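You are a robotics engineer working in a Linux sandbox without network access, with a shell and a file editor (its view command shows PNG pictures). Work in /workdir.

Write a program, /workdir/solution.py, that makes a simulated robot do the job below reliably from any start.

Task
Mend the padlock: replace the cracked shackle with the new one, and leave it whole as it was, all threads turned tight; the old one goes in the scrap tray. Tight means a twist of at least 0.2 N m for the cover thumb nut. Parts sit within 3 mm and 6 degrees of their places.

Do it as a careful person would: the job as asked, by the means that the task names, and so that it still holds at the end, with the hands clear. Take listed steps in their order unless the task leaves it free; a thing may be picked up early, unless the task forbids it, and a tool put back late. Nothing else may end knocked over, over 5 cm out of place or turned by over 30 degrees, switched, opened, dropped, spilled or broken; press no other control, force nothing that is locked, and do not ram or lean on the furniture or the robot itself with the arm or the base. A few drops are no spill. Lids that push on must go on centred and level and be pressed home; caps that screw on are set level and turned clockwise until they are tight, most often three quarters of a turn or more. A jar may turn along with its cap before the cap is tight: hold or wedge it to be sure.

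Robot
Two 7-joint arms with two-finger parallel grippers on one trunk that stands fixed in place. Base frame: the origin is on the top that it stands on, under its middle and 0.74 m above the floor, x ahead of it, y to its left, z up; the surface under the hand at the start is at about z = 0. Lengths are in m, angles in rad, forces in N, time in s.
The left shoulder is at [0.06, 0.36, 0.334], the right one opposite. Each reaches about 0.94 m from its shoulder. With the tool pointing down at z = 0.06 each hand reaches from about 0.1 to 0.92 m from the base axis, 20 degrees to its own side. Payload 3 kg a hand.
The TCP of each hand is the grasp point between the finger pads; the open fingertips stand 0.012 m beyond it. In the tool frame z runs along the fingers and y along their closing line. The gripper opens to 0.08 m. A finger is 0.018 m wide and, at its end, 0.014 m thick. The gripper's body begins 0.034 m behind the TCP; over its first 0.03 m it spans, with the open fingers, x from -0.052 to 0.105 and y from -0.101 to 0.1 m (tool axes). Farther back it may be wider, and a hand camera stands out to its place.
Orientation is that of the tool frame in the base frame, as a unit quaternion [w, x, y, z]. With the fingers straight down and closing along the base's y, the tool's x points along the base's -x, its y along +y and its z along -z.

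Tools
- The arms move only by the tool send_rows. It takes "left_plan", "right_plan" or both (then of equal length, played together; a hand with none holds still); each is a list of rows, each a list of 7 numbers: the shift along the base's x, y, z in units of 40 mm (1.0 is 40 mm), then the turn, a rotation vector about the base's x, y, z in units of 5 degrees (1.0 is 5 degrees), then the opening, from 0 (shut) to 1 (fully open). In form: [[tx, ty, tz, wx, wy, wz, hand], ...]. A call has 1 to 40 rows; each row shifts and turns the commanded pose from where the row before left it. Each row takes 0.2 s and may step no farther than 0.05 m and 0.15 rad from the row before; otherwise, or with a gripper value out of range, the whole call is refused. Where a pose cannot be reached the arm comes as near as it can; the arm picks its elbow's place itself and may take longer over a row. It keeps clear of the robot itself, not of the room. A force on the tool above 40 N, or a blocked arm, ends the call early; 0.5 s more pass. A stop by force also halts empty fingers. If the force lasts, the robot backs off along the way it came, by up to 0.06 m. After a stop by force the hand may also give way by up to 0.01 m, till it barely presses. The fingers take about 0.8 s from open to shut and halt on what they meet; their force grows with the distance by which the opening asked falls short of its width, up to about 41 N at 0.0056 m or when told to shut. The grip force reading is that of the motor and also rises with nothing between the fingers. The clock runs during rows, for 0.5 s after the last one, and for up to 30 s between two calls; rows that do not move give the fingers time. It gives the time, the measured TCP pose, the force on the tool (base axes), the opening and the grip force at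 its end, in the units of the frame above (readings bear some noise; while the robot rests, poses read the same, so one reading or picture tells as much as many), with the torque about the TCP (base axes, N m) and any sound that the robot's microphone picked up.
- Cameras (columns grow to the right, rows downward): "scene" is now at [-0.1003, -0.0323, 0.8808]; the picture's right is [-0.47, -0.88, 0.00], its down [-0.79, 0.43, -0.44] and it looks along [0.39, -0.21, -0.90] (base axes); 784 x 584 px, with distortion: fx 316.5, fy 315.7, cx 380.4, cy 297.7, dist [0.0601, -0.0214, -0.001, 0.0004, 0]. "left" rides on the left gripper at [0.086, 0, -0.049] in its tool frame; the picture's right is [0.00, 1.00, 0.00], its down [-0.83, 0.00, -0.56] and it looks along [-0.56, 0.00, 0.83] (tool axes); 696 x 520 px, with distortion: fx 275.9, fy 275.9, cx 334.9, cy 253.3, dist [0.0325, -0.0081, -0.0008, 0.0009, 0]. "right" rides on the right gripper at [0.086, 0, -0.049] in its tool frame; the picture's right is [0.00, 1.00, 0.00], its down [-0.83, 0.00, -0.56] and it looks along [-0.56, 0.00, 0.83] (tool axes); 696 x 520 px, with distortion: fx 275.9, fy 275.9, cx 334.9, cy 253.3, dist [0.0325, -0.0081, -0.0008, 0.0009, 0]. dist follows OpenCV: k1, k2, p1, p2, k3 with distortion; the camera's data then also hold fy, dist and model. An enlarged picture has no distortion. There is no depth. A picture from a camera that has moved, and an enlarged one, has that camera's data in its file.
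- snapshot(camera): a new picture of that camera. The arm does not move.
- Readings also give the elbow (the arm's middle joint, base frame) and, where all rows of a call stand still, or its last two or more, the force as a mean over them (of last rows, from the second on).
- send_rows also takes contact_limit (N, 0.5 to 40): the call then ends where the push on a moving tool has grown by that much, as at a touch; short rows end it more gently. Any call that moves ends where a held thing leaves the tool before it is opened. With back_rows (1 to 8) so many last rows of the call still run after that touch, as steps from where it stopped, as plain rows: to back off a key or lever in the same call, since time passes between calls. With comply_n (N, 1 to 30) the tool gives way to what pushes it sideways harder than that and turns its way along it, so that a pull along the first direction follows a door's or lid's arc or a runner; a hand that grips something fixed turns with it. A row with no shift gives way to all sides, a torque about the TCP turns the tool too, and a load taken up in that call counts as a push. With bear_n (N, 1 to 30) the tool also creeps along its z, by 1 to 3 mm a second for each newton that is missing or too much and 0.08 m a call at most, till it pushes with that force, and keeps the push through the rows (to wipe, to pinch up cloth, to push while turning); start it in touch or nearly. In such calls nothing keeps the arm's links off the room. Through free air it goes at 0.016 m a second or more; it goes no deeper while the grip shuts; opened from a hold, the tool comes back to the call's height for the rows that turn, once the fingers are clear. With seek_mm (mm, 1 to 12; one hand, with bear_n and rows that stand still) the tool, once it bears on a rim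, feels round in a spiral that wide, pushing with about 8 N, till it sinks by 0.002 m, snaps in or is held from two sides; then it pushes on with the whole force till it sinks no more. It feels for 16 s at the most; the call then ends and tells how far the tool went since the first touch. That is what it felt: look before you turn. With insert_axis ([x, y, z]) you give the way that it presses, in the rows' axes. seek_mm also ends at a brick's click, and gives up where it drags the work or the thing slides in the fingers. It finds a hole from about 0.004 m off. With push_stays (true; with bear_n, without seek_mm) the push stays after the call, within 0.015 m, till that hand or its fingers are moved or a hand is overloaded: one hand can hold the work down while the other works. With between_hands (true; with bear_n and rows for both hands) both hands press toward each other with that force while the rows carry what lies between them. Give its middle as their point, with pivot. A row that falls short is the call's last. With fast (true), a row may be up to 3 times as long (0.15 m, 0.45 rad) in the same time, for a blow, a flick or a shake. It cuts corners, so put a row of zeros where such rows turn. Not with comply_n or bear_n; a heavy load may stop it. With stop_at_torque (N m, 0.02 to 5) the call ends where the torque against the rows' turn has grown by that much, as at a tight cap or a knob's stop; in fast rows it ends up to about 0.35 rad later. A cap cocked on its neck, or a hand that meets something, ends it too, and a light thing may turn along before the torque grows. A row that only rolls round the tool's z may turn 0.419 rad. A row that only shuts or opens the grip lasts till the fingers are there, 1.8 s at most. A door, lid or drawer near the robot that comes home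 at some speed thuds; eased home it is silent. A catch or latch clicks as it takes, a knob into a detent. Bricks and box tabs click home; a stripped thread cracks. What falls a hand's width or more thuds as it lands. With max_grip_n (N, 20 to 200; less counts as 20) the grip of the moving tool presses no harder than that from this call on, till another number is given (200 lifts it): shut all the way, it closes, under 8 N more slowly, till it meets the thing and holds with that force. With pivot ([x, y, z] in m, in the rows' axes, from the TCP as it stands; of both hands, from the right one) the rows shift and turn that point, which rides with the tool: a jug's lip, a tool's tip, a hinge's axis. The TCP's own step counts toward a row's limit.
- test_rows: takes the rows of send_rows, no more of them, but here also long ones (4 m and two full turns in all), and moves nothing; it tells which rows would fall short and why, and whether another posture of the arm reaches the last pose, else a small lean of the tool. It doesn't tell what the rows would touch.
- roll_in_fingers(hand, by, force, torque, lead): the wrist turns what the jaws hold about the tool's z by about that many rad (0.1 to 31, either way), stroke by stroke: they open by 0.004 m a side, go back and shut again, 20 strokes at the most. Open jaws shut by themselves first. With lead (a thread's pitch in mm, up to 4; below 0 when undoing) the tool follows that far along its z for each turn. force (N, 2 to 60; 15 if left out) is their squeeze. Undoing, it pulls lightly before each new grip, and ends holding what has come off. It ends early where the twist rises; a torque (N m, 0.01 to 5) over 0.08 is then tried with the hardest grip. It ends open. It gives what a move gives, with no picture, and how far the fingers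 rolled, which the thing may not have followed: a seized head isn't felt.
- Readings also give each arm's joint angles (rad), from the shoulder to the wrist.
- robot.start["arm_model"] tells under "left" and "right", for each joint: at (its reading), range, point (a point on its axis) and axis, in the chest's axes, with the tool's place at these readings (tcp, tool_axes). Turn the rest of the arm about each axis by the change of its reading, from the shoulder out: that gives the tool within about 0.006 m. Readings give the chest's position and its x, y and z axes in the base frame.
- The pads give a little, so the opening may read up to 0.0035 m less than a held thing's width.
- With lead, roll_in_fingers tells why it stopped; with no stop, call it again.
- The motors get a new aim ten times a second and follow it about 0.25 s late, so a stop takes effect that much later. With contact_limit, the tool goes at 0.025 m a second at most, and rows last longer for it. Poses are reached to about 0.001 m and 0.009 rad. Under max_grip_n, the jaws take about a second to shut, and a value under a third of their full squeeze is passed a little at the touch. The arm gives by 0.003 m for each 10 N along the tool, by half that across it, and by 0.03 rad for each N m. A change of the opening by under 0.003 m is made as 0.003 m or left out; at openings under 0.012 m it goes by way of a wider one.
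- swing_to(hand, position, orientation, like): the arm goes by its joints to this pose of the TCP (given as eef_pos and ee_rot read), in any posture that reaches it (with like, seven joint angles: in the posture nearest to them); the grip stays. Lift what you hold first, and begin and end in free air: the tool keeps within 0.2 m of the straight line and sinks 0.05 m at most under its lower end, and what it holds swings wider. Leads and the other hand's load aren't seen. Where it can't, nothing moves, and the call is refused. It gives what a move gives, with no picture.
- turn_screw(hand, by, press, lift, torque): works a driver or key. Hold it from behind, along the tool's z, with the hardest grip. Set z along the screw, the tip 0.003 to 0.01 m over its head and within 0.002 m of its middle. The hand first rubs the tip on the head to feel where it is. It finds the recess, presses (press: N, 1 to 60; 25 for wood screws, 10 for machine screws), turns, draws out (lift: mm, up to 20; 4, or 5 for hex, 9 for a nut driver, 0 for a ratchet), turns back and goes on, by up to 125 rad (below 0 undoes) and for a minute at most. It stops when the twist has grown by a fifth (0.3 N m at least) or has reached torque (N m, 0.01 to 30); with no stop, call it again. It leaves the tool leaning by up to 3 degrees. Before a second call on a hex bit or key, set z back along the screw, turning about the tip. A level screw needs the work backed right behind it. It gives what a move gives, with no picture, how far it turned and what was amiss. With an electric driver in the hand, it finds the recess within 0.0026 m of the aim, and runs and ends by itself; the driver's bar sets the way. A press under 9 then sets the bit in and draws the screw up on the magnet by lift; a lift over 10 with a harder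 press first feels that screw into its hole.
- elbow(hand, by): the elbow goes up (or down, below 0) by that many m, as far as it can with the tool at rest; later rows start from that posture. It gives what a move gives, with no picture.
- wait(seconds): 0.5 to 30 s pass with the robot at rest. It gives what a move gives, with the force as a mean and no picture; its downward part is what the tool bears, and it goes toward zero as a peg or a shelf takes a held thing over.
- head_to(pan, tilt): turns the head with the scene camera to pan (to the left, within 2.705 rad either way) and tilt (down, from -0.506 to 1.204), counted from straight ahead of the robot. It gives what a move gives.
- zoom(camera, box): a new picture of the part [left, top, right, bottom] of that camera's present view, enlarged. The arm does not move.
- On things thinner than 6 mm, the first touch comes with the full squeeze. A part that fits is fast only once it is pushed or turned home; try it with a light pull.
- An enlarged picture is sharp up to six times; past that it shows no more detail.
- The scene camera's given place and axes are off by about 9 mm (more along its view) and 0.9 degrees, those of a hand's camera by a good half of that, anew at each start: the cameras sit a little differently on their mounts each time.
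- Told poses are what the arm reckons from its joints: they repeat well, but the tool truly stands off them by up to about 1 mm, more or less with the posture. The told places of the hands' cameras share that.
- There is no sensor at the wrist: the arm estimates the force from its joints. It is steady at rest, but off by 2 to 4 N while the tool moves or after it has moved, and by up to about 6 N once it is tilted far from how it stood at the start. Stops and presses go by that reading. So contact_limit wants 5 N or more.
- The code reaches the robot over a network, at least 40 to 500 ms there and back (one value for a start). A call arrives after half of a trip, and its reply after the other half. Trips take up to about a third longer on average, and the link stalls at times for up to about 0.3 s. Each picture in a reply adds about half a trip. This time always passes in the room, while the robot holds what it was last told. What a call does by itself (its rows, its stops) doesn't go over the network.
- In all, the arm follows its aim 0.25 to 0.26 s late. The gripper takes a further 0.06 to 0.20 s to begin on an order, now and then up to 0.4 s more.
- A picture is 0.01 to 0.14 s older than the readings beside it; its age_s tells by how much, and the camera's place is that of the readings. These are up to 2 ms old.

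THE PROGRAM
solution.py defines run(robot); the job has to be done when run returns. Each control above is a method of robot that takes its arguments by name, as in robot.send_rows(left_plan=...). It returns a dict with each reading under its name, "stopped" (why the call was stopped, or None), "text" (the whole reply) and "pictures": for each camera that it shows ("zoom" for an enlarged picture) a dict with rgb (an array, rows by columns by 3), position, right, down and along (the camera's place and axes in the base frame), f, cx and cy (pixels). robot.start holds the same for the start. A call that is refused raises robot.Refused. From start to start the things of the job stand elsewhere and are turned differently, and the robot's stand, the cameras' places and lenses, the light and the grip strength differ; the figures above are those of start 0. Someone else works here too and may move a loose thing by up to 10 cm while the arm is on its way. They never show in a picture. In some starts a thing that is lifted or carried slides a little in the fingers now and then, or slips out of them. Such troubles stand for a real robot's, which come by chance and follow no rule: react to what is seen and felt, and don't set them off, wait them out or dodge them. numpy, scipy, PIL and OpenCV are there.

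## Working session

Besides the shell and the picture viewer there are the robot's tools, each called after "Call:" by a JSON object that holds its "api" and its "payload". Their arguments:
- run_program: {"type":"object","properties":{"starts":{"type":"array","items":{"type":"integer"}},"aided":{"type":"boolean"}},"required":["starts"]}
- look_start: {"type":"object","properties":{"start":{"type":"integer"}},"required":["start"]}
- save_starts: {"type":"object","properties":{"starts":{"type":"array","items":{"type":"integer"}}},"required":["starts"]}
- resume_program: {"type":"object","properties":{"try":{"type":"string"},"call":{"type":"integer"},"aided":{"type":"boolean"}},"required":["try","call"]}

Start 0 reads:
time: 0.0
left_eef_pos: [0.547, 0.1834, 0.2688]
left_ee_rot: [0.0, -0.001, 1.0, 0.0]
left_wrist_force: [-0.2, 0.1, 0.1]
left_moment: [-0.04, 0.0, 0.01]
left_finger_gap: 0.0801
left_gripper_force: 0.1
left_joint angles: [0.267, -0.012, 0.08, 2.257, 0.002, 0.897, 0.347]
left_elbow: [0.134, 0.3329, 0.6512]
right_eef_pos: [0.4741, -0.2407, 0.2969]
right_ee_rot: [0.0, -0.001, 1.0, 0.0]
right_wrist_force: [0.4, -0.1, 0.1]
right_moment: [0.03, -0.03, 0.0]
right_finger_gap: 0.0801
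right_gripper_force: 0.0
right_joint angles: [0.03, -0.318, 0.243, 2.499, 0.093, 0.955, 0.206]
right_elbow: [0.0369, -0.3412, 0.659]
chest position: [-0.0, -0.0002, 0.3341]
chest axes: [[1.0, 0.0004, 0.0], [-0.0004, 1.0, 0.0], [0.0, 0.0, 1.0]]
head pan, tilt: [-0.494, 1.114]
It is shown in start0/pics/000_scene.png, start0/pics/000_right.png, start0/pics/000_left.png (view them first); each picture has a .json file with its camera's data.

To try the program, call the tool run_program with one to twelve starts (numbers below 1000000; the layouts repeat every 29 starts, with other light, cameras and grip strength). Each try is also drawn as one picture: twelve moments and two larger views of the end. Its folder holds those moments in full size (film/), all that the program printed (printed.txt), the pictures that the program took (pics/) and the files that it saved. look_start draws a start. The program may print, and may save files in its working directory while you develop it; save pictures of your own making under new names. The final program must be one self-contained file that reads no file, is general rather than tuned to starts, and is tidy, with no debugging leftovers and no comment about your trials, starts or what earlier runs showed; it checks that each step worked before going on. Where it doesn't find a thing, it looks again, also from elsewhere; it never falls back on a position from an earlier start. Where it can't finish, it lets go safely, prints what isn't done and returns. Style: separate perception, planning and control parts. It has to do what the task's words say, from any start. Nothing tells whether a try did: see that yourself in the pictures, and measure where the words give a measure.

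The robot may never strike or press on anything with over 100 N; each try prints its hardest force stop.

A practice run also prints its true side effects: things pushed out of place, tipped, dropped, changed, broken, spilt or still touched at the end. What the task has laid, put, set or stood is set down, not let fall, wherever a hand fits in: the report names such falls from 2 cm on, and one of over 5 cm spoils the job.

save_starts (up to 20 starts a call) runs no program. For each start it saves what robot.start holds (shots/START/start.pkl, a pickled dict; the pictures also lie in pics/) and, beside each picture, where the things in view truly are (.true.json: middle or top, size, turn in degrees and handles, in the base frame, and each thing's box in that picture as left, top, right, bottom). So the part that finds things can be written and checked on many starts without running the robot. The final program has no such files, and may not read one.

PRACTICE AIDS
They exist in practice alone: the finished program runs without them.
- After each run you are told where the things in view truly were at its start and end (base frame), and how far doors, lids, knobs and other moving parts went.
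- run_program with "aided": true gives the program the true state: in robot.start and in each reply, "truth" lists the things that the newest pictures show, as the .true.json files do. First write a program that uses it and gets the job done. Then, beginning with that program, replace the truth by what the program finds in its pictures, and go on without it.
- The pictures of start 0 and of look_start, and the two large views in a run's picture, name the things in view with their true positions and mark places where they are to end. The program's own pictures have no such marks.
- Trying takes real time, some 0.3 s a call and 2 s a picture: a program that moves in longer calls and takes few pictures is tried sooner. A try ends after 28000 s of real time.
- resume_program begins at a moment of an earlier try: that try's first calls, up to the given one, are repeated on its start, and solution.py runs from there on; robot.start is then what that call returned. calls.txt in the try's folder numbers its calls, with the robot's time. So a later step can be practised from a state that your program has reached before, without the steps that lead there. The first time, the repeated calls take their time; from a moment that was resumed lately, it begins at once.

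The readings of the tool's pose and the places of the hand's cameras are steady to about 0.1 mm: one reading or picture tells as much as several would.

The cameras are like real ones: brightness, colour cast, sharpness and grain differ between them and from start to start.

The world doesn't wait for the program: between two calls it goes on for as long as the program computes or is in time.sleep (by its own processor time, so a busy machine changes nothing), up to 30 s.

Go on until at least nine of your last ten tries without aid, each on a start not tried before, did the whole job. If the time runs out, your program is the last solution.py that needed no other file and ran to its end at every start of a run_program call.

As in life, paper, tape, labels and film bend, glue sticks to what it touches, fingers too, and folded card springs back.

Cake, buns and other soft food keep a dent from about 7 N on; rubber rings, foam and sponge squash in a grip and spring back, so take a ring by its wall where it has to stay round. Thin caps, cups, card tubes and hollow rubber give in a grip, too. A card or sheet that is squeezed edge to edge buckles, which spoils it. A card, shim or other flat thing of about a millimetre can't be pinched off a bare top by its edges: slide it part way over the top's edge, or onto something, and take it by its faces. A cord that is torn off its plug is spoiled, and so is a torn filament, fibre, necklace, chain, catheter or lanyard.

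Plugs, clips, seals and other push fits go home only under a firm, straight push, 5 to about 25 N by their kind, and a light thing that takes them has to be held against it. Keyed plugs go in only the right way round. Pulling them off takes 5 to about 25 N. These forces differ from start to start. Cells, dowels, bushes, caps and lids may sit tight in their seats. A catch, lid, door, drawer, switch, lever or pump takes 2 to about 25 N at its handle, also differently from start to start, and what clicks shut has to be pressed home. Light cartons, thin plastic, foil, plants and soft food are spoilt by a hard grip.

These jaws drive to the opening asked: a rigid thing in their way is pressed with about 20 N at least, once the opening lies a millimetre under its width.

```bash
cd /workdir; ls -laR . | head -60; cat start0/pics/*.json; nproc; free -g; python3 -c "import cv2, scipy, numpy; print(cv2.__version__, scipy.__version__, numpy.__version__)"
```

```text
.:
total 16
drwxr-xr-x  4 agent agent 4096 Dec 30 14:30 .
drwxr-xr-x 22 root  root  4096 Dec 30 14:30 ..
drwxr-xr-x  2 agent agent 4096 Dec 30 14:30 pics
drwxr-xr-x  3 agent agent 4096 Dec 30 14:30 start0

./pics:
total 8
drwxr-xr-x 2 agent agent 4096 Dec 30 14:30 .
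drwxr-xr-x 4 agent agent 4096 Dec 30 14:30 ..

./start0:
total 12
drwxr-xr-x 3 agent agent 4096 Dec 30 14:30 .
drwxr-xr-x 4 agent agent 4096 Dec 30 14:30 ..
drwxr-xr-x 2 agent agent 4096 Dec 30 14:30 pics

./start0/pics:
total 1556
drwxr-xr-x 2 agent agent   4096 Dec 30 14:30 .
drwxr-xr-x 3 agent agent   4096 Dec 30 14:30 ..
-rw-r--r-- 1 agent agent    274 Jan  1  1970 000_left.json
-rw-r--r-- 1 agent agent 401744 Jan  1  1970 000_left.png
-rw-r--r-- 1 agent agent    275 Jan  1  1970 000_right.json
-rw-r--r-- 1 agent agent 535933 Jan  1  1970 000_right.png
-rw-r--r-- 1 agent agent    277 Jan  1  1970 000_scene.json
-rw-r--r-- 1 agent agent 629486 Jan  1  1970 000_scene.png
{"position": [0.4613, 0.1836, 0.3184], "right": [-0.0002, 1.0, 0.0001], "down": [0.8269, 0.0001, 0.5622], "along": [0.5622, 0.0002, -0.8269], "f": 275.9, "cx": 334.9, "cy": 253.3, "fy": 275.9, "dist": [0.0325, -0.0081, -0.0008, 0.0009, 0], "model": "radial", "age_s": 0.043}{"position": [0.3866, -0.2411, 0.3445], "right": [-0.0007, 1.0, 0.0004], "down": [0.8275, 0.0004, 0.5616], "along": [0.5616, 0.0007, -0.8275], "f": 275.9, "cx": 334.9, "cy": 253.3, "fy": 275.9, "dist": [0.0325, -0.0081, -0.0008, 0.0009, 0], "model": "radial", "age_s": 0.043}{"position": [-0.1003, -0.0323, 0.8808], "right": [-0.474, -0.8805, 0.0], "down": [-0.7899, 0.4253, -0.4417], "along": [0.389, -0.2094, -0.8971], "f": 316.5, "cx": 380.4, "cy": 297.7, "fy": 315.7, "dist": [0.0601, -0.0214, -0.001, 0.0004, 0], "model": "radial", "age_s": 0.051}2
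               total        used        free      shared  buff/cache   available
Mem:               3           0           3           0           0           3
Swap:              0           0           0
4.12.0 1.16.1 2.3.5
```

View /workdir/start0/pics/000_scene.png

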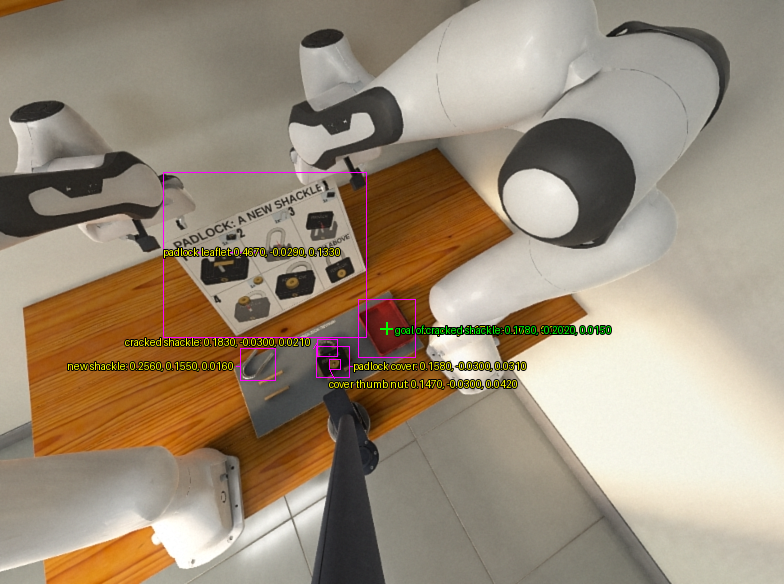

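View /workdir/start0/pics/000_right.png

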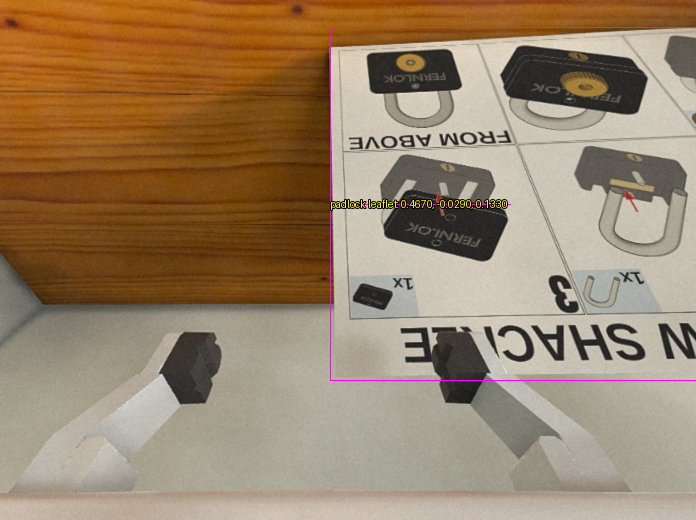

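View /workdir/start0/pics/000_left.png

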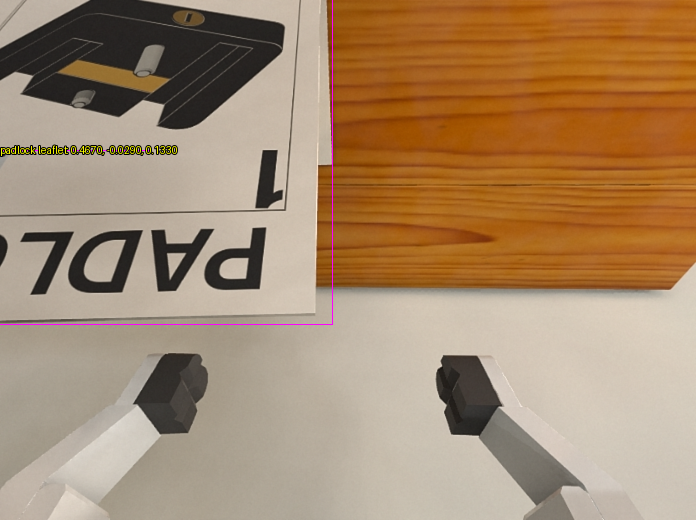

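Call:
{"api": "save_starts", "payload": {"starts": [0,1,2,3,4,5,6,7,8,9,10,11,12,13,14,15,16,17,18,19]}}

```text
shots/0: start.pkl, pics/000_scene.true.json, pics/000_right.true.json, pics/000_left.true.json
shots/1: start.pkl, pics/000_scene.true.json, pics/000_right.true.json, pics/000_left.true.json
shots/2: start.pkl, pics/000_scene.true.json, pics/000_right.true.json, pics/000_left.true.json
shots/3: start.pkl, pics/000_scene.true.json, pics/000_right.true.json, pics/000_left.true.json
shots/4: start.pkl, pics/000_scene.true.json, pics/000_right.true.json, pics/000_left.true.json
shots/5: start.pkl, pics/000_scene.true.json, pics/000_right.true.json, pics/000_left.true.json
shots/6: start.pkl, pics/000_scene.true.json, pics/000_right.true.json, pics/000_left.true.json
shots/7: start.pkl, pics/000_scene.true.json, pics/000_right.true.json, pics/000_left.true.json
shots/8: start.pkl, pics/000_scene.true.json, pics/000_right.true.json, pics/000_left.true.json
shots/9: start.pkl, pics/000_scene.true.json, pics/000_right.true.json, pics/000_left.true.json
shots/10: start.pkl, pics/000_scene.true.json, pics/000_right.true.json, pics/000_left.true.json
shots/11: start.pkl, pics/000_scene.true.json, pics/000_right.true.json, pics/000_left.true.json
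shots/12: start.pkl, pics/000_scene.true.json, pics/000_right.true.json, pics/000_left.true.json
shots/13: start.pkl, pics/000_scene.true.json, pics/000_right.true.json, pics/000_left.true.json
shots/14: start.pkl, pics/000_scene.true.json, pics/000_right.true.json, pics/000_left.true.json
shots/15: start.pkl, pics/000_scene.true.json, pics/000_right.true.json, pics/000_left.true.json
shots/16: start.pkl, pics/000_scene.true.json, pics/000_right.true.json, pics/000_left.true.json
shots/17: start.pkl, pics/000_scene.true.json, pics/000_right.true.json, pics/000_left.true.json
shots/18: start.pkl, pics/000_scene.true.json, pics/000_right.true.json, pics/000_left.true.json
shots/19: start.pkl, pics/000_scene.true.json, pics/000_right.true.json, pics/000_left.true.json
```

Call:
{"api": "look_start", "payload": {"start": 1}}

```text
time: 0.0
left_eef_pos: [0.5678, 0.0687, 0.3541]
left_ee_rot: [0.001, 0.0, 1.0, 0.0]
left_wrist_force: [0.0, -0.1, 0.0]
left_moment: [0.01, 0.0, 0.0]
left_finger_gap: 0.08
left_gripper_force: 0.0
left_joint angles: [0.457, 0.098, 0.066, 1.89, -0.007, 1.154, 0.525]
left_elbow: [0.1589, 0.3051, 0.6408]
right_eef_pos: [0.4975, -0.3603, 0.2981]
right_ee_rot: [0.0, 0.0, 1.0, 0.001]
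right_wrist_force: [-0.1, 0.0, -0.2]
right_moment: [0.0, -0.01, -0.02]
right_finger_gap: 0.08
right_gripper_force: 0.1
right_joint angles: [-0.003, -0.29, 0.002, 2.478, 0.003, 0.953, -0.002]
right_elbow: [0.049, -0.36, 0.6601]
chest position: [-0.0001, 0.0, 0.3341]
chest axes: [[1.0, 0.0004, 0.0], [-0.0004, 1.0, 0.0], [0.0, 0.0, 1.0]]
head pan, tilt: [0.286, 1.201]
pictures: runs/002_start1/pics/000_scene.png, runs/002_start1/pics/000_right.png, runs/002_start1/pics/000_left.png
```

```bash
cd /workdir; ls shots/0 shots/0/pics; cat shots/0/pics/000_scene.true.json; echo; cat shots/1/pics/000_scene.true.json; python3 -c "
import pickle
s=pickle.load(open('shots/0/start.pkl','rb'))
for k,v in s.items():
    if k=='pictures':
        for c,p in v.items(): print(c,{a:(b if a!='rgb' else b.shape) for a,b in p.items()})
    else: print(k,':',v)
"
```

```text
shots/0:
pics
start.pkl

shots/0/pics:
000_left.json
000_left.png
000_left.true.json
000_right.json
000_right.png
000_right.true.json
000_scene.json
000_scene.png
000_scene.true.json
{"time_s": 0.0, "things": [{"name": "new shackle", "centre": [0.256, 0.155, 0.016], "size": [0.058, 0.092, 0.014], "yaw": 31.0, "tilt": 0, "foot_top_z": [0.009, 0.023], "box": [240, 348, 275, 380]}, {"name": "padlock cover", "centre": [0.158, -0.03, 0.031], "size": [0.076, 0.056, 0.008], "yaw": -90.0, "tilt": 0, "foot_top_z": [0.027, 0.035], "box": [316, 346, 349, 377]}, {"name": "cover thumb nut", "centre": [0.147, -0.03, 0.042], "size": [0.026, 0.026, 0.013], "yaw": -90.0, "tilt": 0, "foot_top_z": [0.035, 0.048], "box": [329, 359, 340, 369]}, {"name": "cracked shackle", "centre": [0.183, -0.03, 0.021], "size": [0.058, 0.092, 0.014], "yaw": -90.0, "tilt": 0, "foot_top_z": [0.014, 0.028], "box": [317, 339, 337, 356]}, {"name": "mend scrap",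 "top": [0.178, -0.202, 0.015], "size": [0.104, 0.134], "yaw": -90.0}, {"name": "padlock leaflet", "centre": [0.467, -0.029, 0.133], "size": [0.42, 0.193, 0.265], "yaw": -88.0, "tilt": 0, "foot_top_z": [0.0, 0.265], "box": [163, 172, 366, 337]}, {"name": "scrap tray", "centre": [0.178, -0.202, 0.023], "size": [0.11, 0.14, 0.024], "yaw": -90.0, "tilt": 0, "foot_top_z": [0.011, 0.035], "box": [358, 299, 415, 357]}]}
{"time_s": 0.0, "things": [{"name": "new shackle", "centre": [0.14, 0.111, 0.02], "size": [0.058, 0.092, 0.014], "yaw": 31.0, "tilt": 10, "foot_top_z": [0.008, 0.032], "box": [350, 314, 389, 341]}, {"name": "padlock cover", "centre": [0.158, -0.03, 0.031], "size": [0.076, 0.056, 0.008], "yaw": -90.0, "tilt": 0, "foot_top_z": [0.027, 0.035], "box": [409, 321, 444, 351]}, {"name": "cover thumb nut", "centre": [0.147, -0.03, 0.042], "size": [0.026, 0.026, 0.013], "yaw": -90.0, "tilt": 0, "foot_top_z": [0.035, 0.048], "box": [420, 333, 432, 345]}, {"name": "cracked shackle", "centre": [0.183, -0.03, 0.021], "size": [0.058, 0.092, 0.014], "yaw": -90.0, "tilt": 0, "foot_top_z": [0.014, 0.028], "box": [419, 310, 441, 327]}, {"name": "mend scrap", "top": [0.178, -0.202, 0.015], "size": [0.104, 0.134], "yaw": -90.0}, {"name": "padlock leaflet", "centre": [0.437, -0.081, 0.133], "size": [0.42, 0.193, 0.265], "yaw": -86.0, "tilt": 0, "foot_top_z": [0.0, 0.265], "box": [384, 143, 607, 294]}]}stopped : None
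text : time: 0.0
left_eef_pos: [0.547, 0.1834, 0.2688]
left_ee_rot: [0.0, -0.001, 1.0, 0.0]
left_wrist_force: [-0.2, 0.1, 0.1]
left_moment: [-0.04, 0.0, 0.01]
left_finger_gap: 0.0801
left_gripper_force: 0.1
left_joint angles: [0.267, -0.012, 0.08, 2.257, 0.002, 0.897, 0.347]
left_elbow: [0.134, 0.3329, 0.6512]
right_eef_pos: [0.4741, -0.2407, 0.2969]
right_ee_rot: [0.0, -0.001, 1.0, 0.0]
right_wrist_force: [0.4, -0.1, 0.1]
right_moment: [0.03, -0.03, 0.0]
right_finger_gap: 0.0801
right_gripper_force: 0.0
right_joint angles: [0.03, -0.318, 0.243, 2.499, 0.093, 0.955, 0.206]
right_elbow: [0.0369, -0.3412, 0.659]
chest position: [-0.0, -0.0002, 0.3341]
chest axes: [[1.0, 0.0004, 0.0], [-0.0004, 1.0, 0.0], [0.0, 0.0, 1.0]]
head pan, tilt: [-0.494, 1.114]
time : 0.0
left_eef_pos : [0.547, 0.1834, 0.2688]
left_ee_rot : [0.0, -0.001, 1.0, 0.0]
left_wrist_force : [-0.2, 0.1, 0.1]
left_moment : [-0.04, 0.0, 0.01]
left_finger_gap : 0.0801
left_gripper_force : 0.1
left_joint angles : [0.267, -0.012, 0.08, 2.257, 0.002, 0.897, 0.347]
left_elbow : [0.134, 0.3329, 0.6512]
right_eef_pos : [0.4741, -0.2407, 0.2969]
right_ee_rot : [0.0, -0.001, 1.0, 0.0]
right_wrist_force : [0.4, -0.1, 0.1]
right_moment : [0.03, -0.03, 0.0]
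right_finger_gap : 0.0801
right_gripper_force : 0.0
right_joint angles : [0.03, -0.318, 0.243, 2.499, 0.093, 0.955, 0.206]
right_elbow : [0.0369, -0.3412, 0.659]
chest position : [-0.0, -0.0002, 0.3341]
chest axes : [[1.0, 0.0004, 0.0], [-0.0004, 1.0, 0.0], [0.0, 0.0, 1.0]]
head pan, tilt : [-0.494, 1.114]
scene {'position': array([-0.1003, -0.0323,  0.8808]), 'right': array([-0.474 , -0.8805,  0.    ]), 'down': array([-0.7899,  0.4253, -0.4417]), 'along': array([ 0.389 , -0.2094, -0.8971]), 'f': 316.5, 'cx': 380.4, 'cy': 297.7, 'fy': 315.7, 'dist': array([ 0.0601, -0.0214, -0.001 ,  0.0004,  0.    ]), 'model': 'radial', 'age_s': 0.051, 'rgb': (584, 784, 3)}
right {'position': array([ 0.3866, -0.2411,  0.3445]), 'right': array([-7.e-04,  1.e+00,  4.e-04]), 'down': array([8.275e-01, 4.000e-04, 5.616e-01]), 'along': array([ 5.616e-01,  7.000e-04, -8.275e-01]), 'f': 275.9, 'cx': 334.9, 'cy': 253.3, 'fy': 275.9, 'dist': array([ 0.0325, -0.0081, -0.0008,  0.0009,  0.    ]), 'model': 'radial', 'age_s': 0.043, 'rgb': (520, 696, 3)}
left {'position': array([0.4613, 0.1836, 0.3184]), 'right': array([-2.e-04,  1.e+00,  1.e-04]), 'down': array([8.269e-01, 1.000e-04, 5.622e-01]), 'along': array([ 5.622e-01,  2.000e-04, -8.269e-01]), 'f': 275.9, 'cx': 334.9, 'cy': 253.3, 'fy': 275.9, 'dist': array([ 0.0325, -0.0081, -0.0008,  0.0009,  0.    ]), 'model': 'radial', 'age_s': 0.043, 'rgb': (520, 696, 3)}
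arm_model : {'left': {'at': [0.26721, -0.01239, 0.08081, 2.25689, 0.00175, 0.89658, 0.3475], 'range': [[-2.86234, 2.86234], [-1.72788, 1.72788], [-2.86234, 2.86234], [0.10472, 3.03687], [-2.86234, 2.86234], [-0.57596, 3.12414], [-3.64774, 2.07694]], 'point': [[0.06, 0.36, 0.0], [0.06, 0.36, 0.0], [0.0562, 0.361, 0.316], [0.1338, 0.3329, 0.317], [0.4643, 0.2132, 0.1419], [0.4643, 0.2132, 0.1419], [0.5471, 0.1832, 0.035]], 'axis': [[0.0, 0.0, -1.0], [0.264, 0.9645, 0.0], [0.0119, -0.0033, -0.9999], [0.341, 0.9401, 0.001], [-0.7349, 0.2659, 0.6239], [0.34, 0.9404, -0.0004], [-0.0003, 0.0005, 1.0]], 'slides': [False, False, False, False, False, False, False], 'tcp': [0.5472, 0.1832, -0.065], 'tool_axes': [[-1.0, -0.0006, -0.0003], [-0.0006, 1.0, -0.0005], [0.0003, -0.0005, -1.0]]}, 'right': {'at': [0.02967, -0.31852, 0.2433, 2.49984, 0.0925, 0.95382, 0.20665], 'range': [[-2.86234, 2.86234], [-1.72788, 1.72788], [-2.86234, 2.86234], [0.10472, 3.03687], [-2.86234, 2.86234], [-0.57596, 3.12414], [-3.64774, 2.07694]], 'point': [[0.06, -0.36, 0.0], [0.06, -0.36, 0.0], [-0.0389, -0.3629, 0.3001], [0.0365, -0.3408, 0.3252], [0.3879, -0.259, 0.17], [0.3879, -0.259, 0.17], [0.474, -0.2409, 0.0629]], 'axis': [[0.0, 0.0, 1.0], [-0.0297, 0.9996, 0.0], [-0.313, -0.0093, 0.9497], [-0.2575, 0.9633, -0.0754], [0.798, 0.168, -0.5788], [-0.2061, 0.9785, -0.0002], [-0.0003, -0.0002, -1.0]], 'slides': [False, False, False, False, False, False, False], 'tcp': [0.4739, -0.2409, -0.0371], 'tool_axes': [[-1.0, -0.001, 0.0003], [-0.001, 1.0, -0.0002], [-0.0003, -0.0002, -1.0]]}}
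```

View /workdir/runs/002_start1/pics/000_scene.png

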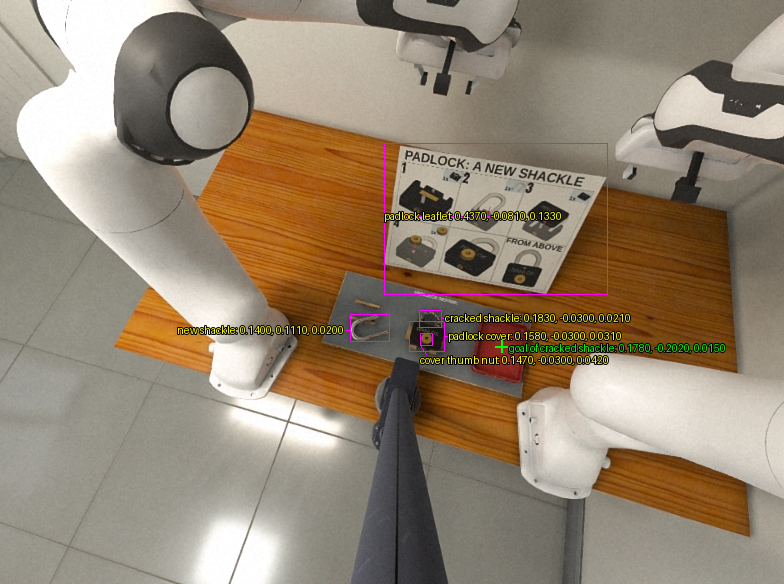

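Call:
{"api": "save_starts", "payload": {"starts": [20,21,22,23,24,25,26,27,28]}}

```text
shots/20: start.pkl, pics/000_scene.true.json, pics/000_right.true.json, pics/000_left.true.json
shots/21: start.pkl, pics/000_scene.true.json, pics/000_right.true.json, pics/000_left.true.json
shots/22: start.pkl, pics/000_scene.true.json, pics/000_right.true.json, pics/000_left.true.json
shots/23: start.pkl, pics/000_scene.true.json, pics/000_right.true.json, pics/000_left.true.json
shots/24: start.pkl, pics/000_scene.true.json, pics/000_right.true.json, pics/000_left.true.json
shots/25: start.pkl, pics/000_scene.true.json, pics/000_right.true.json, pics/000_left.true.json
shots/26: start.pkl, pics/000_scene.true.json, pics/000_right.true.json, pics/000_left.true.json
shots/27: start.pkl, pics/000_scene.true.json, pics/000_right.true.json, pics/000_left.true.json
shots/28: start.pkl, pics/000_scene.true.json, pics/000_right.true.json, pics/000_left.true.json
```

```bash
cd /workdir; cat > tab.py <<'E'
import json,pickle,glob
for i in range(29):
    try: t=json.load(open(f'shots/{i}/pics/000_scene.true.json'))
    except: continue
    s=pickle.load(open(f'shots/{i}/start.pkl','rb'))
    print(i, s['left_eef_pos'], s['right_eef_pos'], s['head pan, tilt'], s['chest position'], s['pictures']['scene']['position'])
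    for th in t['things']:
        print('    ',th['name'],th.get('centre',th.get('top')),th['size'],th['yaw'],th.get('tilt'))
E
python3 tab.py
```

```text
0 [0.547, 0.1834, 0.2688] [0.4741, -0.2407, 0.2969] [-0.494, 1.114] [-0.0, -0.0002, 0.3341] [-0.1003 -0.0323  0.8808]
     new shackle [0.256, 0.155, 0.016] [0.058, 0.092, 0.014] 31.0 0
     padlock cover [0.158, -0.03, 0.031] [0.076, 0.056, 0.008] -90.0 0
     cover thumb nut [0.147, -0.03, 0.042] [0.026, 0.026, 0.013] -90.0 0
     cracked shackle [0.183, -0.03, 0.021] [0.058, 0.092, 0.014] -90.0 0
     mend scrap [0.178, -0.202, 0.015] [0.104, 0.134] -90.0 None
     padlock leaflet [0.467, -0.029, 0.133] [0.42, 0.193, 0.265] -88.0 0
     scrap tray [0.178, -0.202, 0.023] [0.11, 0.14, 0.024] -90.0 0
1 [0.5678, 0.0687, 0.3541] [0.4975, -0.3603, 0.2981] [0.286, 1.201] [-0.0001, 0.0, 0.3341] [-0.1019  0.017   0.8753]
     new shackle [0.14, 0.111, 0.02] [0.058, 0.092, 0.014] 31.0 10
     padlock cover [0.158, -0.03, 0.031] [0.076, 0.056, 0.008] -90.0 0
     cover thumb nut [0.147, -0.03, 0.042] [0.026, 0.026, 0.013] -90.0 0
     cracked shackle [0.183, -0.03, 0.021] [0.058, 0.092, 0.014] -90.0 0
     mend scrap [0.178, -0.202, 0.015] [0.104, 0.134] -90.0 None
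     padlock leaflet [0.437, -0.081, 0.133] [0.42, 0.193, 0.265] -86.0 0
2 [0.5373, 0.1569, 0.2669] [0.5617, -0.3301, 0.3309] [-0.079, 1.251] [-0.0001, 0.0003, 0.3339] [-0.1041 -0.0044  0.8723]
     new shackle [0.099, 0.173, 0.016] [0.058, 0.092, 0.014] -141.0 0
     padlock cover [0.158, -0.03, 0.031] [0.076, 0.056, 0.008] -90.0 0
     cover thumb nut [0.147, -0.03, 0.042] [0.026, 0.026, 0.013] -90.0 0
     cracked shackle [0.183, -0.03, 0.021] [0.058, 0.092, 0.014] -90.0 0
     mend scrap [0.178, -0.202, 0.015] [0.104, 0.134] -90.0 None
     padlock leaflet [0.456, -0.031, 0.133] [0.42, 0.193, 0.265] -85.0 0
3 [0.6478, 0.1016, 0.3115] [0.4424, -0.2965, 0.3178] [-0.218, 1.225] [0.0, 0.0001, 0.334] [-0.1029 -0.0127  0.8738]
     new shackle [0.255, 0.122, 0.018] [0.058, 0.092, 0.014] -68.0 5
     padlock cover [0.158, -0.03, 0.031] [0.076, 0.056, 0.008] -90.0 0
     cover thumb nut [0.147, -0.03, 0.042] [0.026, 0.026, 0.013] -90.0 0
     cracked shackle [0.183, -0.03, 0.021] [0.058, 0.092, 0.014] -90.0 0
     mend scrap [0.178, -0.202, 0.015] [0.104, 0.134] -90.0 None
     padlock leaflet [0.443, -0.114, 0.133] [0.42, 0.193, 0.265] -88.0 0
     scrap tray [0.178, -0.202, 0.023] [0.11, 0.14, 0.024] -90.0 0
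4 [0.5519, 0.0822, 0.3063] [0.4459, -0.3347, 0.2674] [-0.012, 1.251] [0.0001, -0.0, 0.334] [-1.040e-01 -7.000e-04  8.723e-01]
     new shackle [0.107, 0.138, 0.016] [0.058, 0.092, 0.014] -35.0 0
     padlock cover [0.158, -0.03, 0.031] [0.076, 0.056, 0.008] -90.0 0
     cover thumb nut [0.147, -0.03, 0.042] [0.026, 0.026, 0.013] -90.0 0
     cracked shackle [0.183, -0.03, 0.021] [0.058, 0.092, 0.014] -90.0 0
     mend scrap [0.178, -0.202, 0.015] [0.104, 0.134] -90.0 None
     padlock leaflet [0.452, 0.028, 0.133] [0.42, 0.193, 0.265] -81.0 0
     scrap tray [0.178, -0.202, 0.023] [0.11, 0.14, 0.024] -90.0 0
5 [0.5485, 0.1371, 0.2531] [0.5601, -0.3396, 0.282] [0.091, 1.148] [0.0001, 0.0, 0.334] [-0.0953  0.006   0.8785]
     new shackle [0.19, 0.12, 0.024] [0.058, 0.092, 0.014] -46.0 0
     padlock cover [0.158, -0.03, 0.031] [0.076, 0.056, 0.008] -90.0 0
     cover thumb nut [0.147, -0.03, 0.042] [0.026, 0.026, 0.013] -90.0 0
     cracked shackle [0.183, -0.03, 0.021] [0.058, 0.092, 0.014] -90.0 0
     mend scrap [0.178, -0.202, 0.015] [0.104, 0.134] -90.0 None
     padlock leaflet [0.445, 0.052, 0.133] [0.42, 0.193, 0.265] -92.0 0
6 [0.5878, 0.0886, 0.2681] [0.5398, -0.43, 0.316] [-0.122, 1.089] [-0.0001, 0.0001, 0.3339] [-0.0907 -0.0085  0.8826]
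     new shackle [0.159, 0.149, 0.02] [0.058, 0.092, 0.014] -144.0 11
     padlock cover [0.158, -0.03, 0.031] [0.076, 0.056, 0.008] -90.0 0
     cover thumb nut [0.147, -0.03, 0.042] [0.026, 0.026, 0.013] -90.0 0
     cracked shackle [0.183, -0.03, 0.021] [0.058, 0.092, 0.014] -90.0 0
     mend scrap [0.178, -0.202, 0.015] [0.104, 0.134] -90.0 None
     padlock leaflet [0.464, -0.009, 0.133] [0.42, 0.193, 0.265] -74.0 0
7 [0.5568, 0.0616, 0.3067] [0.4926, -0.3726, 0.2932] [0.066, 1.25] [0.0001, -0.0001, 0.334] [-0.104   0.0037  0.8723]
     new shackle [0.177, 0.134, 0.024] [0.058, 0.092, 0.014] 137.0 0
     padlock cover [0.158, -0.03, 0.031] [0.076, 0.056, 0.008] -90.0 0
     cover thumb nut [0.147, -0.03, 0.042] [0.026, 0.026, 0.013] -90.0 0
     cracked shackle [0.183, -0.03, 0.021] [0.058, 0.092, 0.014] -90.0 0
     mend scrap [0.178, -0.202, 0.015] [0.104, 0.134] -90.0 None
     padlock leaflet [0.434, -0.053, 0.133] [0.42, 0.193, 0.265] -94.0 0
8 [0.6049, 0.122, 0.3494] [0.5042, -0.3076, 0.3467] [-0.257, 1.196] [0.0001, -0.0001, 0.3339] [-0.101  -0.0155  0.8755]
     new shackle [0.185, 0.102, 0.024] [0.058, 0.092, 0.014] -21.0 1
     padlock cover [0.158, -0.03, 0.031] [0.076, 0.056, 0.008] -90.0 0
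     cover thumb nut [0.147, -0.03, 0.042] [0.026, 0.026, 0.013] -90.0 0
     cracked shackle [0.183, -0.03, 0.021] [0.058, 0.092, 0.014] -90.0 0
     mend scrap [0.178, -0.202, 0.015] [0.104, 0.134] -90.0 None
     padlock leaflet [0.448, -0.106, 0.133] [0.42, 0.193, 0.265] -83.0 0
9 [0.5439, 0.1306, 0.2592] [0.5266, -0.3845, 0.3368] [-0.241, 1.201] [0.0001, -0.0, 0.3341] [-0.1012 -0.0144  0.8752]
     new shackle [0.237, 0.155, 0.02] [0.058, 0.092, 0.014] -105.0 7
     padlock cover [0.158, -0.03, 0.031] [0.076, 0.056, 0.008] -90.0 0
     cover thumb nut [0.147, -0.03, 0.042] [0.026, 0.026, 0.013] -90.0 0
     cracked shackle [0.183, -0.03, 0.021] [0.058, 0.092, 0.014] -90.0 0
     mend scrap [0.178, -0.202, 0.015] [0.104, 0.134] -90.0 None
     padlock leaflet [0.458, 0.033, 0.133] [0.42, 0.193, 0.265] -80.0 0
10 [0.6358, 0.1386, 0.3166] [0.4503, -0.3135, 0.274] [0.173, 1.066] [-0.0001, -0.0001, 0.3341] [-0.0894  0.0123  0.8841]
     new shackle [0.216, 0.148, 0.02] [0.058, 0.092, 0.014] 71.0 10
     padlock cover [0.158, -0.03, 0.031] [0.076, 0.056, 0.008] -90.0 0
     cover thumb nut [0.147, -0.03, 0.042] [0.026, 0.026, 0.013] -90.0 0
     cracked shackle [0.183, -0.03, 0.021] [0.058, 0.092, 0.014] -90.0 0
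     mend scrap [0.178, -0.202, 0.015] [0.104, 0.134] -90.0 None
     padlock leaflet [0.428, -0.119, 0.133] [0.42, 0.193, 0.265] -93.0 0
     scrap tray [0.178, -0.202, 0.023] [0.11, 0.14, 0.024] -90.0 0
11 [0.5966, 0.1164, 0.328] [0.5542, -0.3542, 0.3314] [0.138, 1.119] [-0.0001, 0.0001, 0.3343] [-0.0933  0.0093  0.8805]
     new shackle [0.248, 0.159, 0.016] [0.058, 0.092, 0.014] -80.0 0
     padlock cover [0.158, -0.03, 0.031] [0.076, 0.056, 0.008] -90.0 0
     cover thumb nut [0.147, -0.03, 0.042] [0.026, 0.026, 0.013] -90.0 0
     cracked shackle [0.183, -0.03, 0.021] [0.058, 0.092, 0.014] -90.0 0
     mend scrap [0.178, -0.202, 0.015] [0.104, 0.134] -90.0 None
     padlock leaflet [0.396, -0.13, 0.133] [0.42, 0.193, 0.265] -90.0 0
12 [0.6255, 0.1064, 0.3048] [0.5396, -0.3527, 0.3139] [-0.241, 1.222] [-0.0001, -0.0001, 0.334] [-0.1031 -0.014   0.874 ]
     new shackle [0.215, 0.114, 0.02] [0.058, 0.092, 0.014] 150.0 10
     padlock cover [0.158, -0.03, 0.031] [0.076, 0.056, 0.008] -90.0 0
     cover thumb nut [0.147, -0.03, 0.042] [0.026, 0.026, 0.013] -90.0 0
     cracked shackle [0.183, -0.03, 0.021] [0.058, 0.092, 0.014] -90.0 0
     mend scrap [0.178, -0.202, 0.015] [0.104, 0.134] -90.0 None
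     padlock leaflet [0.436, -0.1, 0.133] [0.42, 0.193, 0.265] -93.0 0
13 [0.5113, 0.1696, 0.3086] [0.5304, -0.2368, 0.2565] [-0.183, 1.124] [-0.0001, 0.0001, 0.334] [-0.0941 -0.0123  0.8802]
     new shackle [0.257, 0.2, 0.016] [0.058, 0.092, 0.014] 99.0 0
     padlock cover [0.158, -0.03, 0.031] [0.076, 0.056, 0.008] -90.0 0
     cover thumb nut [0.147, -0.03, 0.042] [0.026, 0.026, 0.013] -90.0 0
     cracked shackle [0.183, -0.03, 0.021] [0.058, 0.092, 0.014] -90.0 0
     mend scrap [0.178, -0.202, 0.015] [0.104, 0.134] -90.0 None
     padlock leaflet [0.439, -0.089, 0.133] [0.42, 0.193, 0.265] -92.0 0
     scrap tray [0.178, -0.202, 0.023] [0.11, 0.14, 0.024] -90.0 0
14 [0.654, 0.1366, 0.3423] [0.4692, -0.3239, 0.3352] [-0.112, 1.091] [-0.0001, 0.0001, 0.3339] [-0.0907 -0.0078  0.8824]
     new shackle [0.107, 0.145, 0.016] [0.058, 0.092, 0.014] 142.0 0
     padlock cover [0.158, -0.03, 0.031] [0.076, 0.056, 0.008] -90.0 0
     cover thumb nut [0.147, -0.03, 0.042] [0.026, 0.026, 0.013] -90.0 0
     cracked shackle [0.183, -0.03, 0.021] [0.058, 0.092, 0.014] -90.0 0
     mend scrap [0.178, -0.202, 0.015] [0.104, 0.134] -90.0 None
     padlock leaflet [0.43, -0.011, 0.133] [0.42, 0.193, 0.265] -97.0 0
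     scrap tray [0.178, -0.202, 0.023] [0.11, 0.14, 0.024] -90.0 0
15 [0.57, 0.1041, 0.2605] [0.5313, -0.3755, 0.3535] [-0.239, 1.22] [0.0001, 0.0001, 0.3338] [-0.1028 -0.0139  0.8741]
     new shackle [0.204, 0.109, 0.021] [0.058, 0.092, 0.014] 28.0 13
     padlock cover [0.158, -0.03, 0.031] [0.076, 0.056, 0.008] -90.0 0
     cover thumb nut [0.147, -0.03, 0.042] [0.026, 0.026, 0.013] -90.0 0
     cracked shackle [0.183, -0.03, 0.021] [0.058, 0.092, 0.014] -90.0 0
     mend scrap [0.178, -0.202, 0.015] [0.104, 0.134] -90.0 None
     padlock leaflet [0.451, -0.038, 0.133] [0.42, 0.193, 0.265] -92.0 0
16 [0.5086, 0.1051, 0.3533] [0.5725, -0.3347, 0.3096] [0.005, 1.084] [0.0002, -0.0001, 0.3339] [-8.980e-02  4.000e-04  8.829e-01]
     new shackle [0.26, 0.125, 0.016] [0.058, 0.092, 0.014] 1.0 0
     padlock cover [0.158, -0.03, 0.031] [0.076, 0.056, 0.008] -90.0 0
     cover thumb nut [0.147, -0.03, 0.042] [0.026, 0.026, 0.013] -90.0 0
     cracked shackle [0.183, -0.03, 0.021] [0.058, 0.092, 0.014] -90.0 0
     mend scrap [0.178, -0.202, 0.015] [0.104, 0.134] -90.0 None
     padlock leaflet [0.442, 0.095, 0.133] [0.42, 0.193, 0.265] -99.0 0
17 [0.6564, 0.2147, 0.3155] [0.5081, -0.3059, 0.3509] [-0.152, 1.22] [0.0001, -0.0002, 0.3339] [-0.1018 -0.009   0.8741]
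     new shackle [0.226, 0.178, 0.022] [0.058, 0.092, 0.014] 161.0 15
     padlock cover [0.158, -0.03, 0.031] [0.076, 0.056, 0.008] -90.0 0
     cover thumb nut [0.147, -0.03, 0.042] [0.026, 0.026, 0.013] -90.0 0
     cracked shackle [0.183, -0.03, 0.021] [0.058, 0.092, 0.014] -90.0 0
     mend scrap [0.178, -0.202, 0.015] [0.104, 0.134] -90.0 None
     padlock leaflet [0.434, -0.08, 0.133] [0.42, 0.193, 0.265] -81.0 0
18 [0.5512, 0.1502, 0.2983] [0.5128, -0.2901, 0.2913] [0.101, 1.031] [-0.0001, 0.0, 0.3341] [-0.0862  0.0075  0.8867]
     new shackle [0.101, 0.121, 0.016] [0.058, 0.092, 0.014] -61.0 0
     padlock cover [0.158, -0.03, 0.031] [0.076, 0.056, 0.008] -90.0 0
     cover thumb nut [0.147, -0.03, 0.042] [0.026, 0.026, 0.013] -90.0 0
     cracked shackle [0.183, -0.03, 0.021] [0.058, 0.092, 0.014] -90.0 0
     mend scrap [0.178, -0.202, 0.015] [0.104, 0.134] -90.0 None
     padlock leaflet [0.452, 0.013, 0.133] [0.42, 0.193, 0.265] -103.0 0
     scrap tray [0.178, -0.202, 0.023] [0.11, 0.14, 0.024] -90.0 0
19 [0.6604, 0.1229, 0.2916] [0.54, -0.3922, 0.3214] [-0.079, 1.138] [-0.0, -0.0, 0.334] [-0.0944 -0.0052  0.8792]
     new shackle [0.156, 0.129, 0.025] [0.058, 0.092, 0.014] -108.0 14
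     padlock cover [0.158, -0.03, 0.031] [0.076, 0.056, 0.008] -90.0 0
     cover thumb nut [0.147, -0.03, 0.042] [0.026, 0.026, 0.013] -90.0 0
     cracked shackle [0.183, -0.03, 0.021] [0.058, 0.092, 0.014] -90.0 0
     mend scrap [0.178, -0.202, 0.015] [0.104, 0.134] -90.0 None
     padlock leaflet [0.415, -0.143, 0.133] [0.42, 0.193, 0.265] -95.0 0
20 [0.62, 0.209, 0.2704] [0.5821, -0.3615, 0.3071] [0.164, 1.012] [0.0, -0.0, 0.3341] [-0.0853  0.0124  0.8881]
     new shackle [0.176, 0.202, 0.016] [0.058, 0.092, 0.014] -141.0 0
     padlock cover [0.158, -0.03, 0.031] [0.076, 0.056, 0.008] -90.0 0
     cover thumb nut [0.147, -0.03, 0.042] [0.026, 0.026, 0.013] -90.0 0
     cracked shackle [0.183, -0.03, 0.021] [0.058, 0.092, 0.014] -90.0 0
     mend scrap [0.178, -0.202, 0.015] [0.104, 0.134] -90.0 None
     padlock leaflet [0.436, 0.073, 0.133] [0.42, 0.193, 0.265] -80.0 0
21 [0.6275, 0.1273, 0.332] [0.5221, -0.2969, 0.2534] [-0.126, 1.007] [0.0, -0.0001, 0.334] [-0.0845 -0.0096  0.8886]
     new shackle [0.277, 0.111, 0.014] [0.058, 0.092, 0.014] 1.0 17
     padlock cover [0.158, -0.03, 0.031] [0.076, 0.056, 0.008] -90.0 0
     cover thumb nut [0.147, -0.03, 0.042] [0.026, 0.026, 0.013] -90.0 0
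     cracked shackle [0.183, -0.03, 0.021] [0.058, 0.092, 0.014] -90.0 0
     mend scrap [0.178, -0.202, 0.015] [0.104, 0.134] -90.0 None
     padlock leaflet [0.458, -0.009, 0.133] [0.42, 0.193, 0.265] -81.0 0
     scrap tray [0.178, -0.202, 0.023] [0.11, 0.14, 0.024] -90.0 0
22 [0.6443, 0.1904, 0.2586] [0.604, -0.3109, 0.3552] [-0.164, 1.134] [-0.0001, -0.0001, 0.3341] [-0.0948 -0.0108  0.8794]
     new shackle [0.149, 0.188, 0.019] [0.058, 0.092, 0.014] 108.0 8
     padlock cover [0.158, -0.03, 0.031] [0.076, 0.056, 0.008] -90.0 0
     cover thumb nut [0.147, -0.03, 0.042] [0.026, 0.026, 0.013] -90.0 0
     cracked shackle [0.183, -0.03, 0.021] [0.058, 0.092, 0.014] -90.0 0
     mend scrap [0.178, -0.202, 0.015] [0.104, 0.134] -90.0 None
     padlock leaflet [0.443, -0.082, 0.133] [0.42, 0.193, 0.265] -99.0 0
23 [0.5912, 0.1245, 0.3041] [0.5202, -0.3151, 0.3587] [-0.218, 1.094] [-0.0, -0.0, 0.3338] [-0.0923 -0.0149  0.8822]
     new shackle [0.166, 0.119, 0.022] [0.058, 0.092, 0.014] -41.0 9
     padlock cover [0.158, -0.03, 0.031] [0.076, 0.056, 0.008] -90.0 0
     cover thumb nut [0.147, -0.03, 0.042] [0.026, 0.026, 0.013] -90.0 0
     cracked shackle [0.183, -0.03, 0.021] [0.058, 0.092, 0.014] -90.0 0
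     mend scrap [0.178, -0.202, 0.015] [0.104, 0.134] -90.0 None
     padlock leaflet [0.443, -0.008, 0.133] [0.42, 0.193, 0.265] -83.0 0
24 [0.5547, 0.0741, 0.3041] [0.5085, -0.3543, 0.3199] [-0.037, 1.15] [0.0001, 0.0001, 0.3339] [-0.0952 -0.0024  0.8784]
     new shackle [0.163, 0.147, 0.021] [0.058, 0.092, 0.014] 143.0 11
     padlock cover [0.158, -0.03, 0.031] [0.076, 0.056, 0.008] -90.0 0
     cover thumb nut [0.147, -0.03, 0.042] [0.026, 0.026, 0.013] -90.0 0
     cracked shackle [0.183, -0.03, 0.021] [0.058, 0.092, 0.014] -90.0 0
     mend scrap [0.178, -0.202, 0.015] [0.104, 0.134] -90.0 None
     padlock leaflet [0.425, 0.073, 0.133] [0.42, 0.193, 0.265] -96.0 0
25 [0.6553, 0.1705, 0.3526] [0.5294, -0.3235, 0.2737] [-0.037, 1.14] [0.0002, -0.0001, 0.3339] [-0.0944 -0.0024  0.8791]
     new shackle [0.212, 0.194, 0.016] [0.058, 0.092, 0.014] -37.0 0
     padlock cover [0.158, -0.03, 0.031] [0.076, 0.056, 0.008] -90.0 0
     cover thumb nut [0.147, -0.03, 0.042] [0.026, 0.026, 0.013] -90.0 0
     cracked shackle [0.183, -0.03, 0.021] [0.058, 0.092, 0.014] -90.0 0
     mend scrap [0.178, -0.202, 0.015] [0.104, 0.134] -90.0 None
     padlock leaflet [0.409, -0.021, 0.133] [0.42, 0.193, 0.265] -92.0 0
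26 [0.6621, 0.1169, 0.2872] [0.5428, -0.3309, 0.3014] [-0.164, 1.159] [-0.0002, -0.0001, 0.334] [-0.0931 -0.011   0.8692]
     new shackle [0.093, 0.142, 0.016] [0.058, 0.092, 0.014] -43.0 0
     padlock cover [0.158, -0.03, 0.031] [0.076, 0.056, 0.008] -90.0 0
     cover thumb nut [0.147, -0.03, 0.042] [0.026, 0.026, 0.013] -90.0 0
     cracked shackle [0.183, -0.03, 0.021] [0.058, 0.092, 0.014] -90.0 0
     mend scrap [0.178, -0.202, 0.015] [0.104, 0.134] -90.0 None
     padlock leaflet [0.424, -0.126, 0.133] [0.42, 0.193, 0.265] -88.0 0
27 [0.6671, 0.1803, 0.3216] [0.4745, -0.2338, 0.2923] [0.19, 1.213] [0.0001, 0.0, 0.3339] [-0.1016  0.0112  0.8745]
     new shackle [0.194, 0.189, 0.019] [0.058, 0.092, 0.014] -143.0 9
     padlock cover [0.158, -0.03, 0.031] [0.076, 0.056, 0.008] -90.0 0
     cover thumb nut [0.147, -0.03, 0.042] [0.026, 0.026, 0.013] -90.0 0
     cracked shackle [0.183, -0.03, 0.021] [0.058, 0.092, 0.014] -90.0 0
     mend scrap [0.178, -0.202, 0.015] [0.104, 0.134] -90.0 None
     padlock leaflet [0.424, -0.01, 0.133] [0.42, 0.193, 0.265] -83.0 0
     scrap tray [0.178, -0.202, 0.023] [0.11, 0.14, 0.024] -90.0 0
28 [0.5551, 0.0747, 0.3275] [0.5021, -0.2955, 0.3195] [-0.182, 1.084] [-0.0001, -0.0, 0.334] [-0.091  -0.0128  0.8828]
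     new shackle [0.136, 0.098, 0.02] [0.058, 0.092, 0.014] -51.0 7
     padlock cover [0.158, -0.03, 0.031] [0.076, 0.056, 0.008] -90.0 0
     cover thumb nut [0.147, -0.03, 0.042] [0.026, 0.026, 0.013] -90.0 0
     cracked shackle [0.183, -0.03, 0.021] [0.058, 0.092, 0.014] -90.0 0
     mend scrap [0.178, -0.202, 0.015] [0.104, 0.134] -90.0 None
     padlock leaflet [0.432, -0.116, 0.133] [0.42, 0.193, 0.265] -97.0 0
```

```bash
cd /workdir; cat > solution.py <<'E'
import numpy as np
def run(robot):
    print(dir(robot))
    r = robot.head_to(pan=0.0, tilt=1.2)
    print(r['text'])
    for box in ([280,130,520,310],[300,290,430,390],[370,300,470,380],[440,290,560,400]):
        r = robot.zoom(camera='scene', box=box)
        print(r['text'], {k:(v if k!='rgb' else v.shape) for k,v in r['pictures']['zoom'].items()})
    print(robot.start.get('truth'))
E
```

```text
(no output)
```

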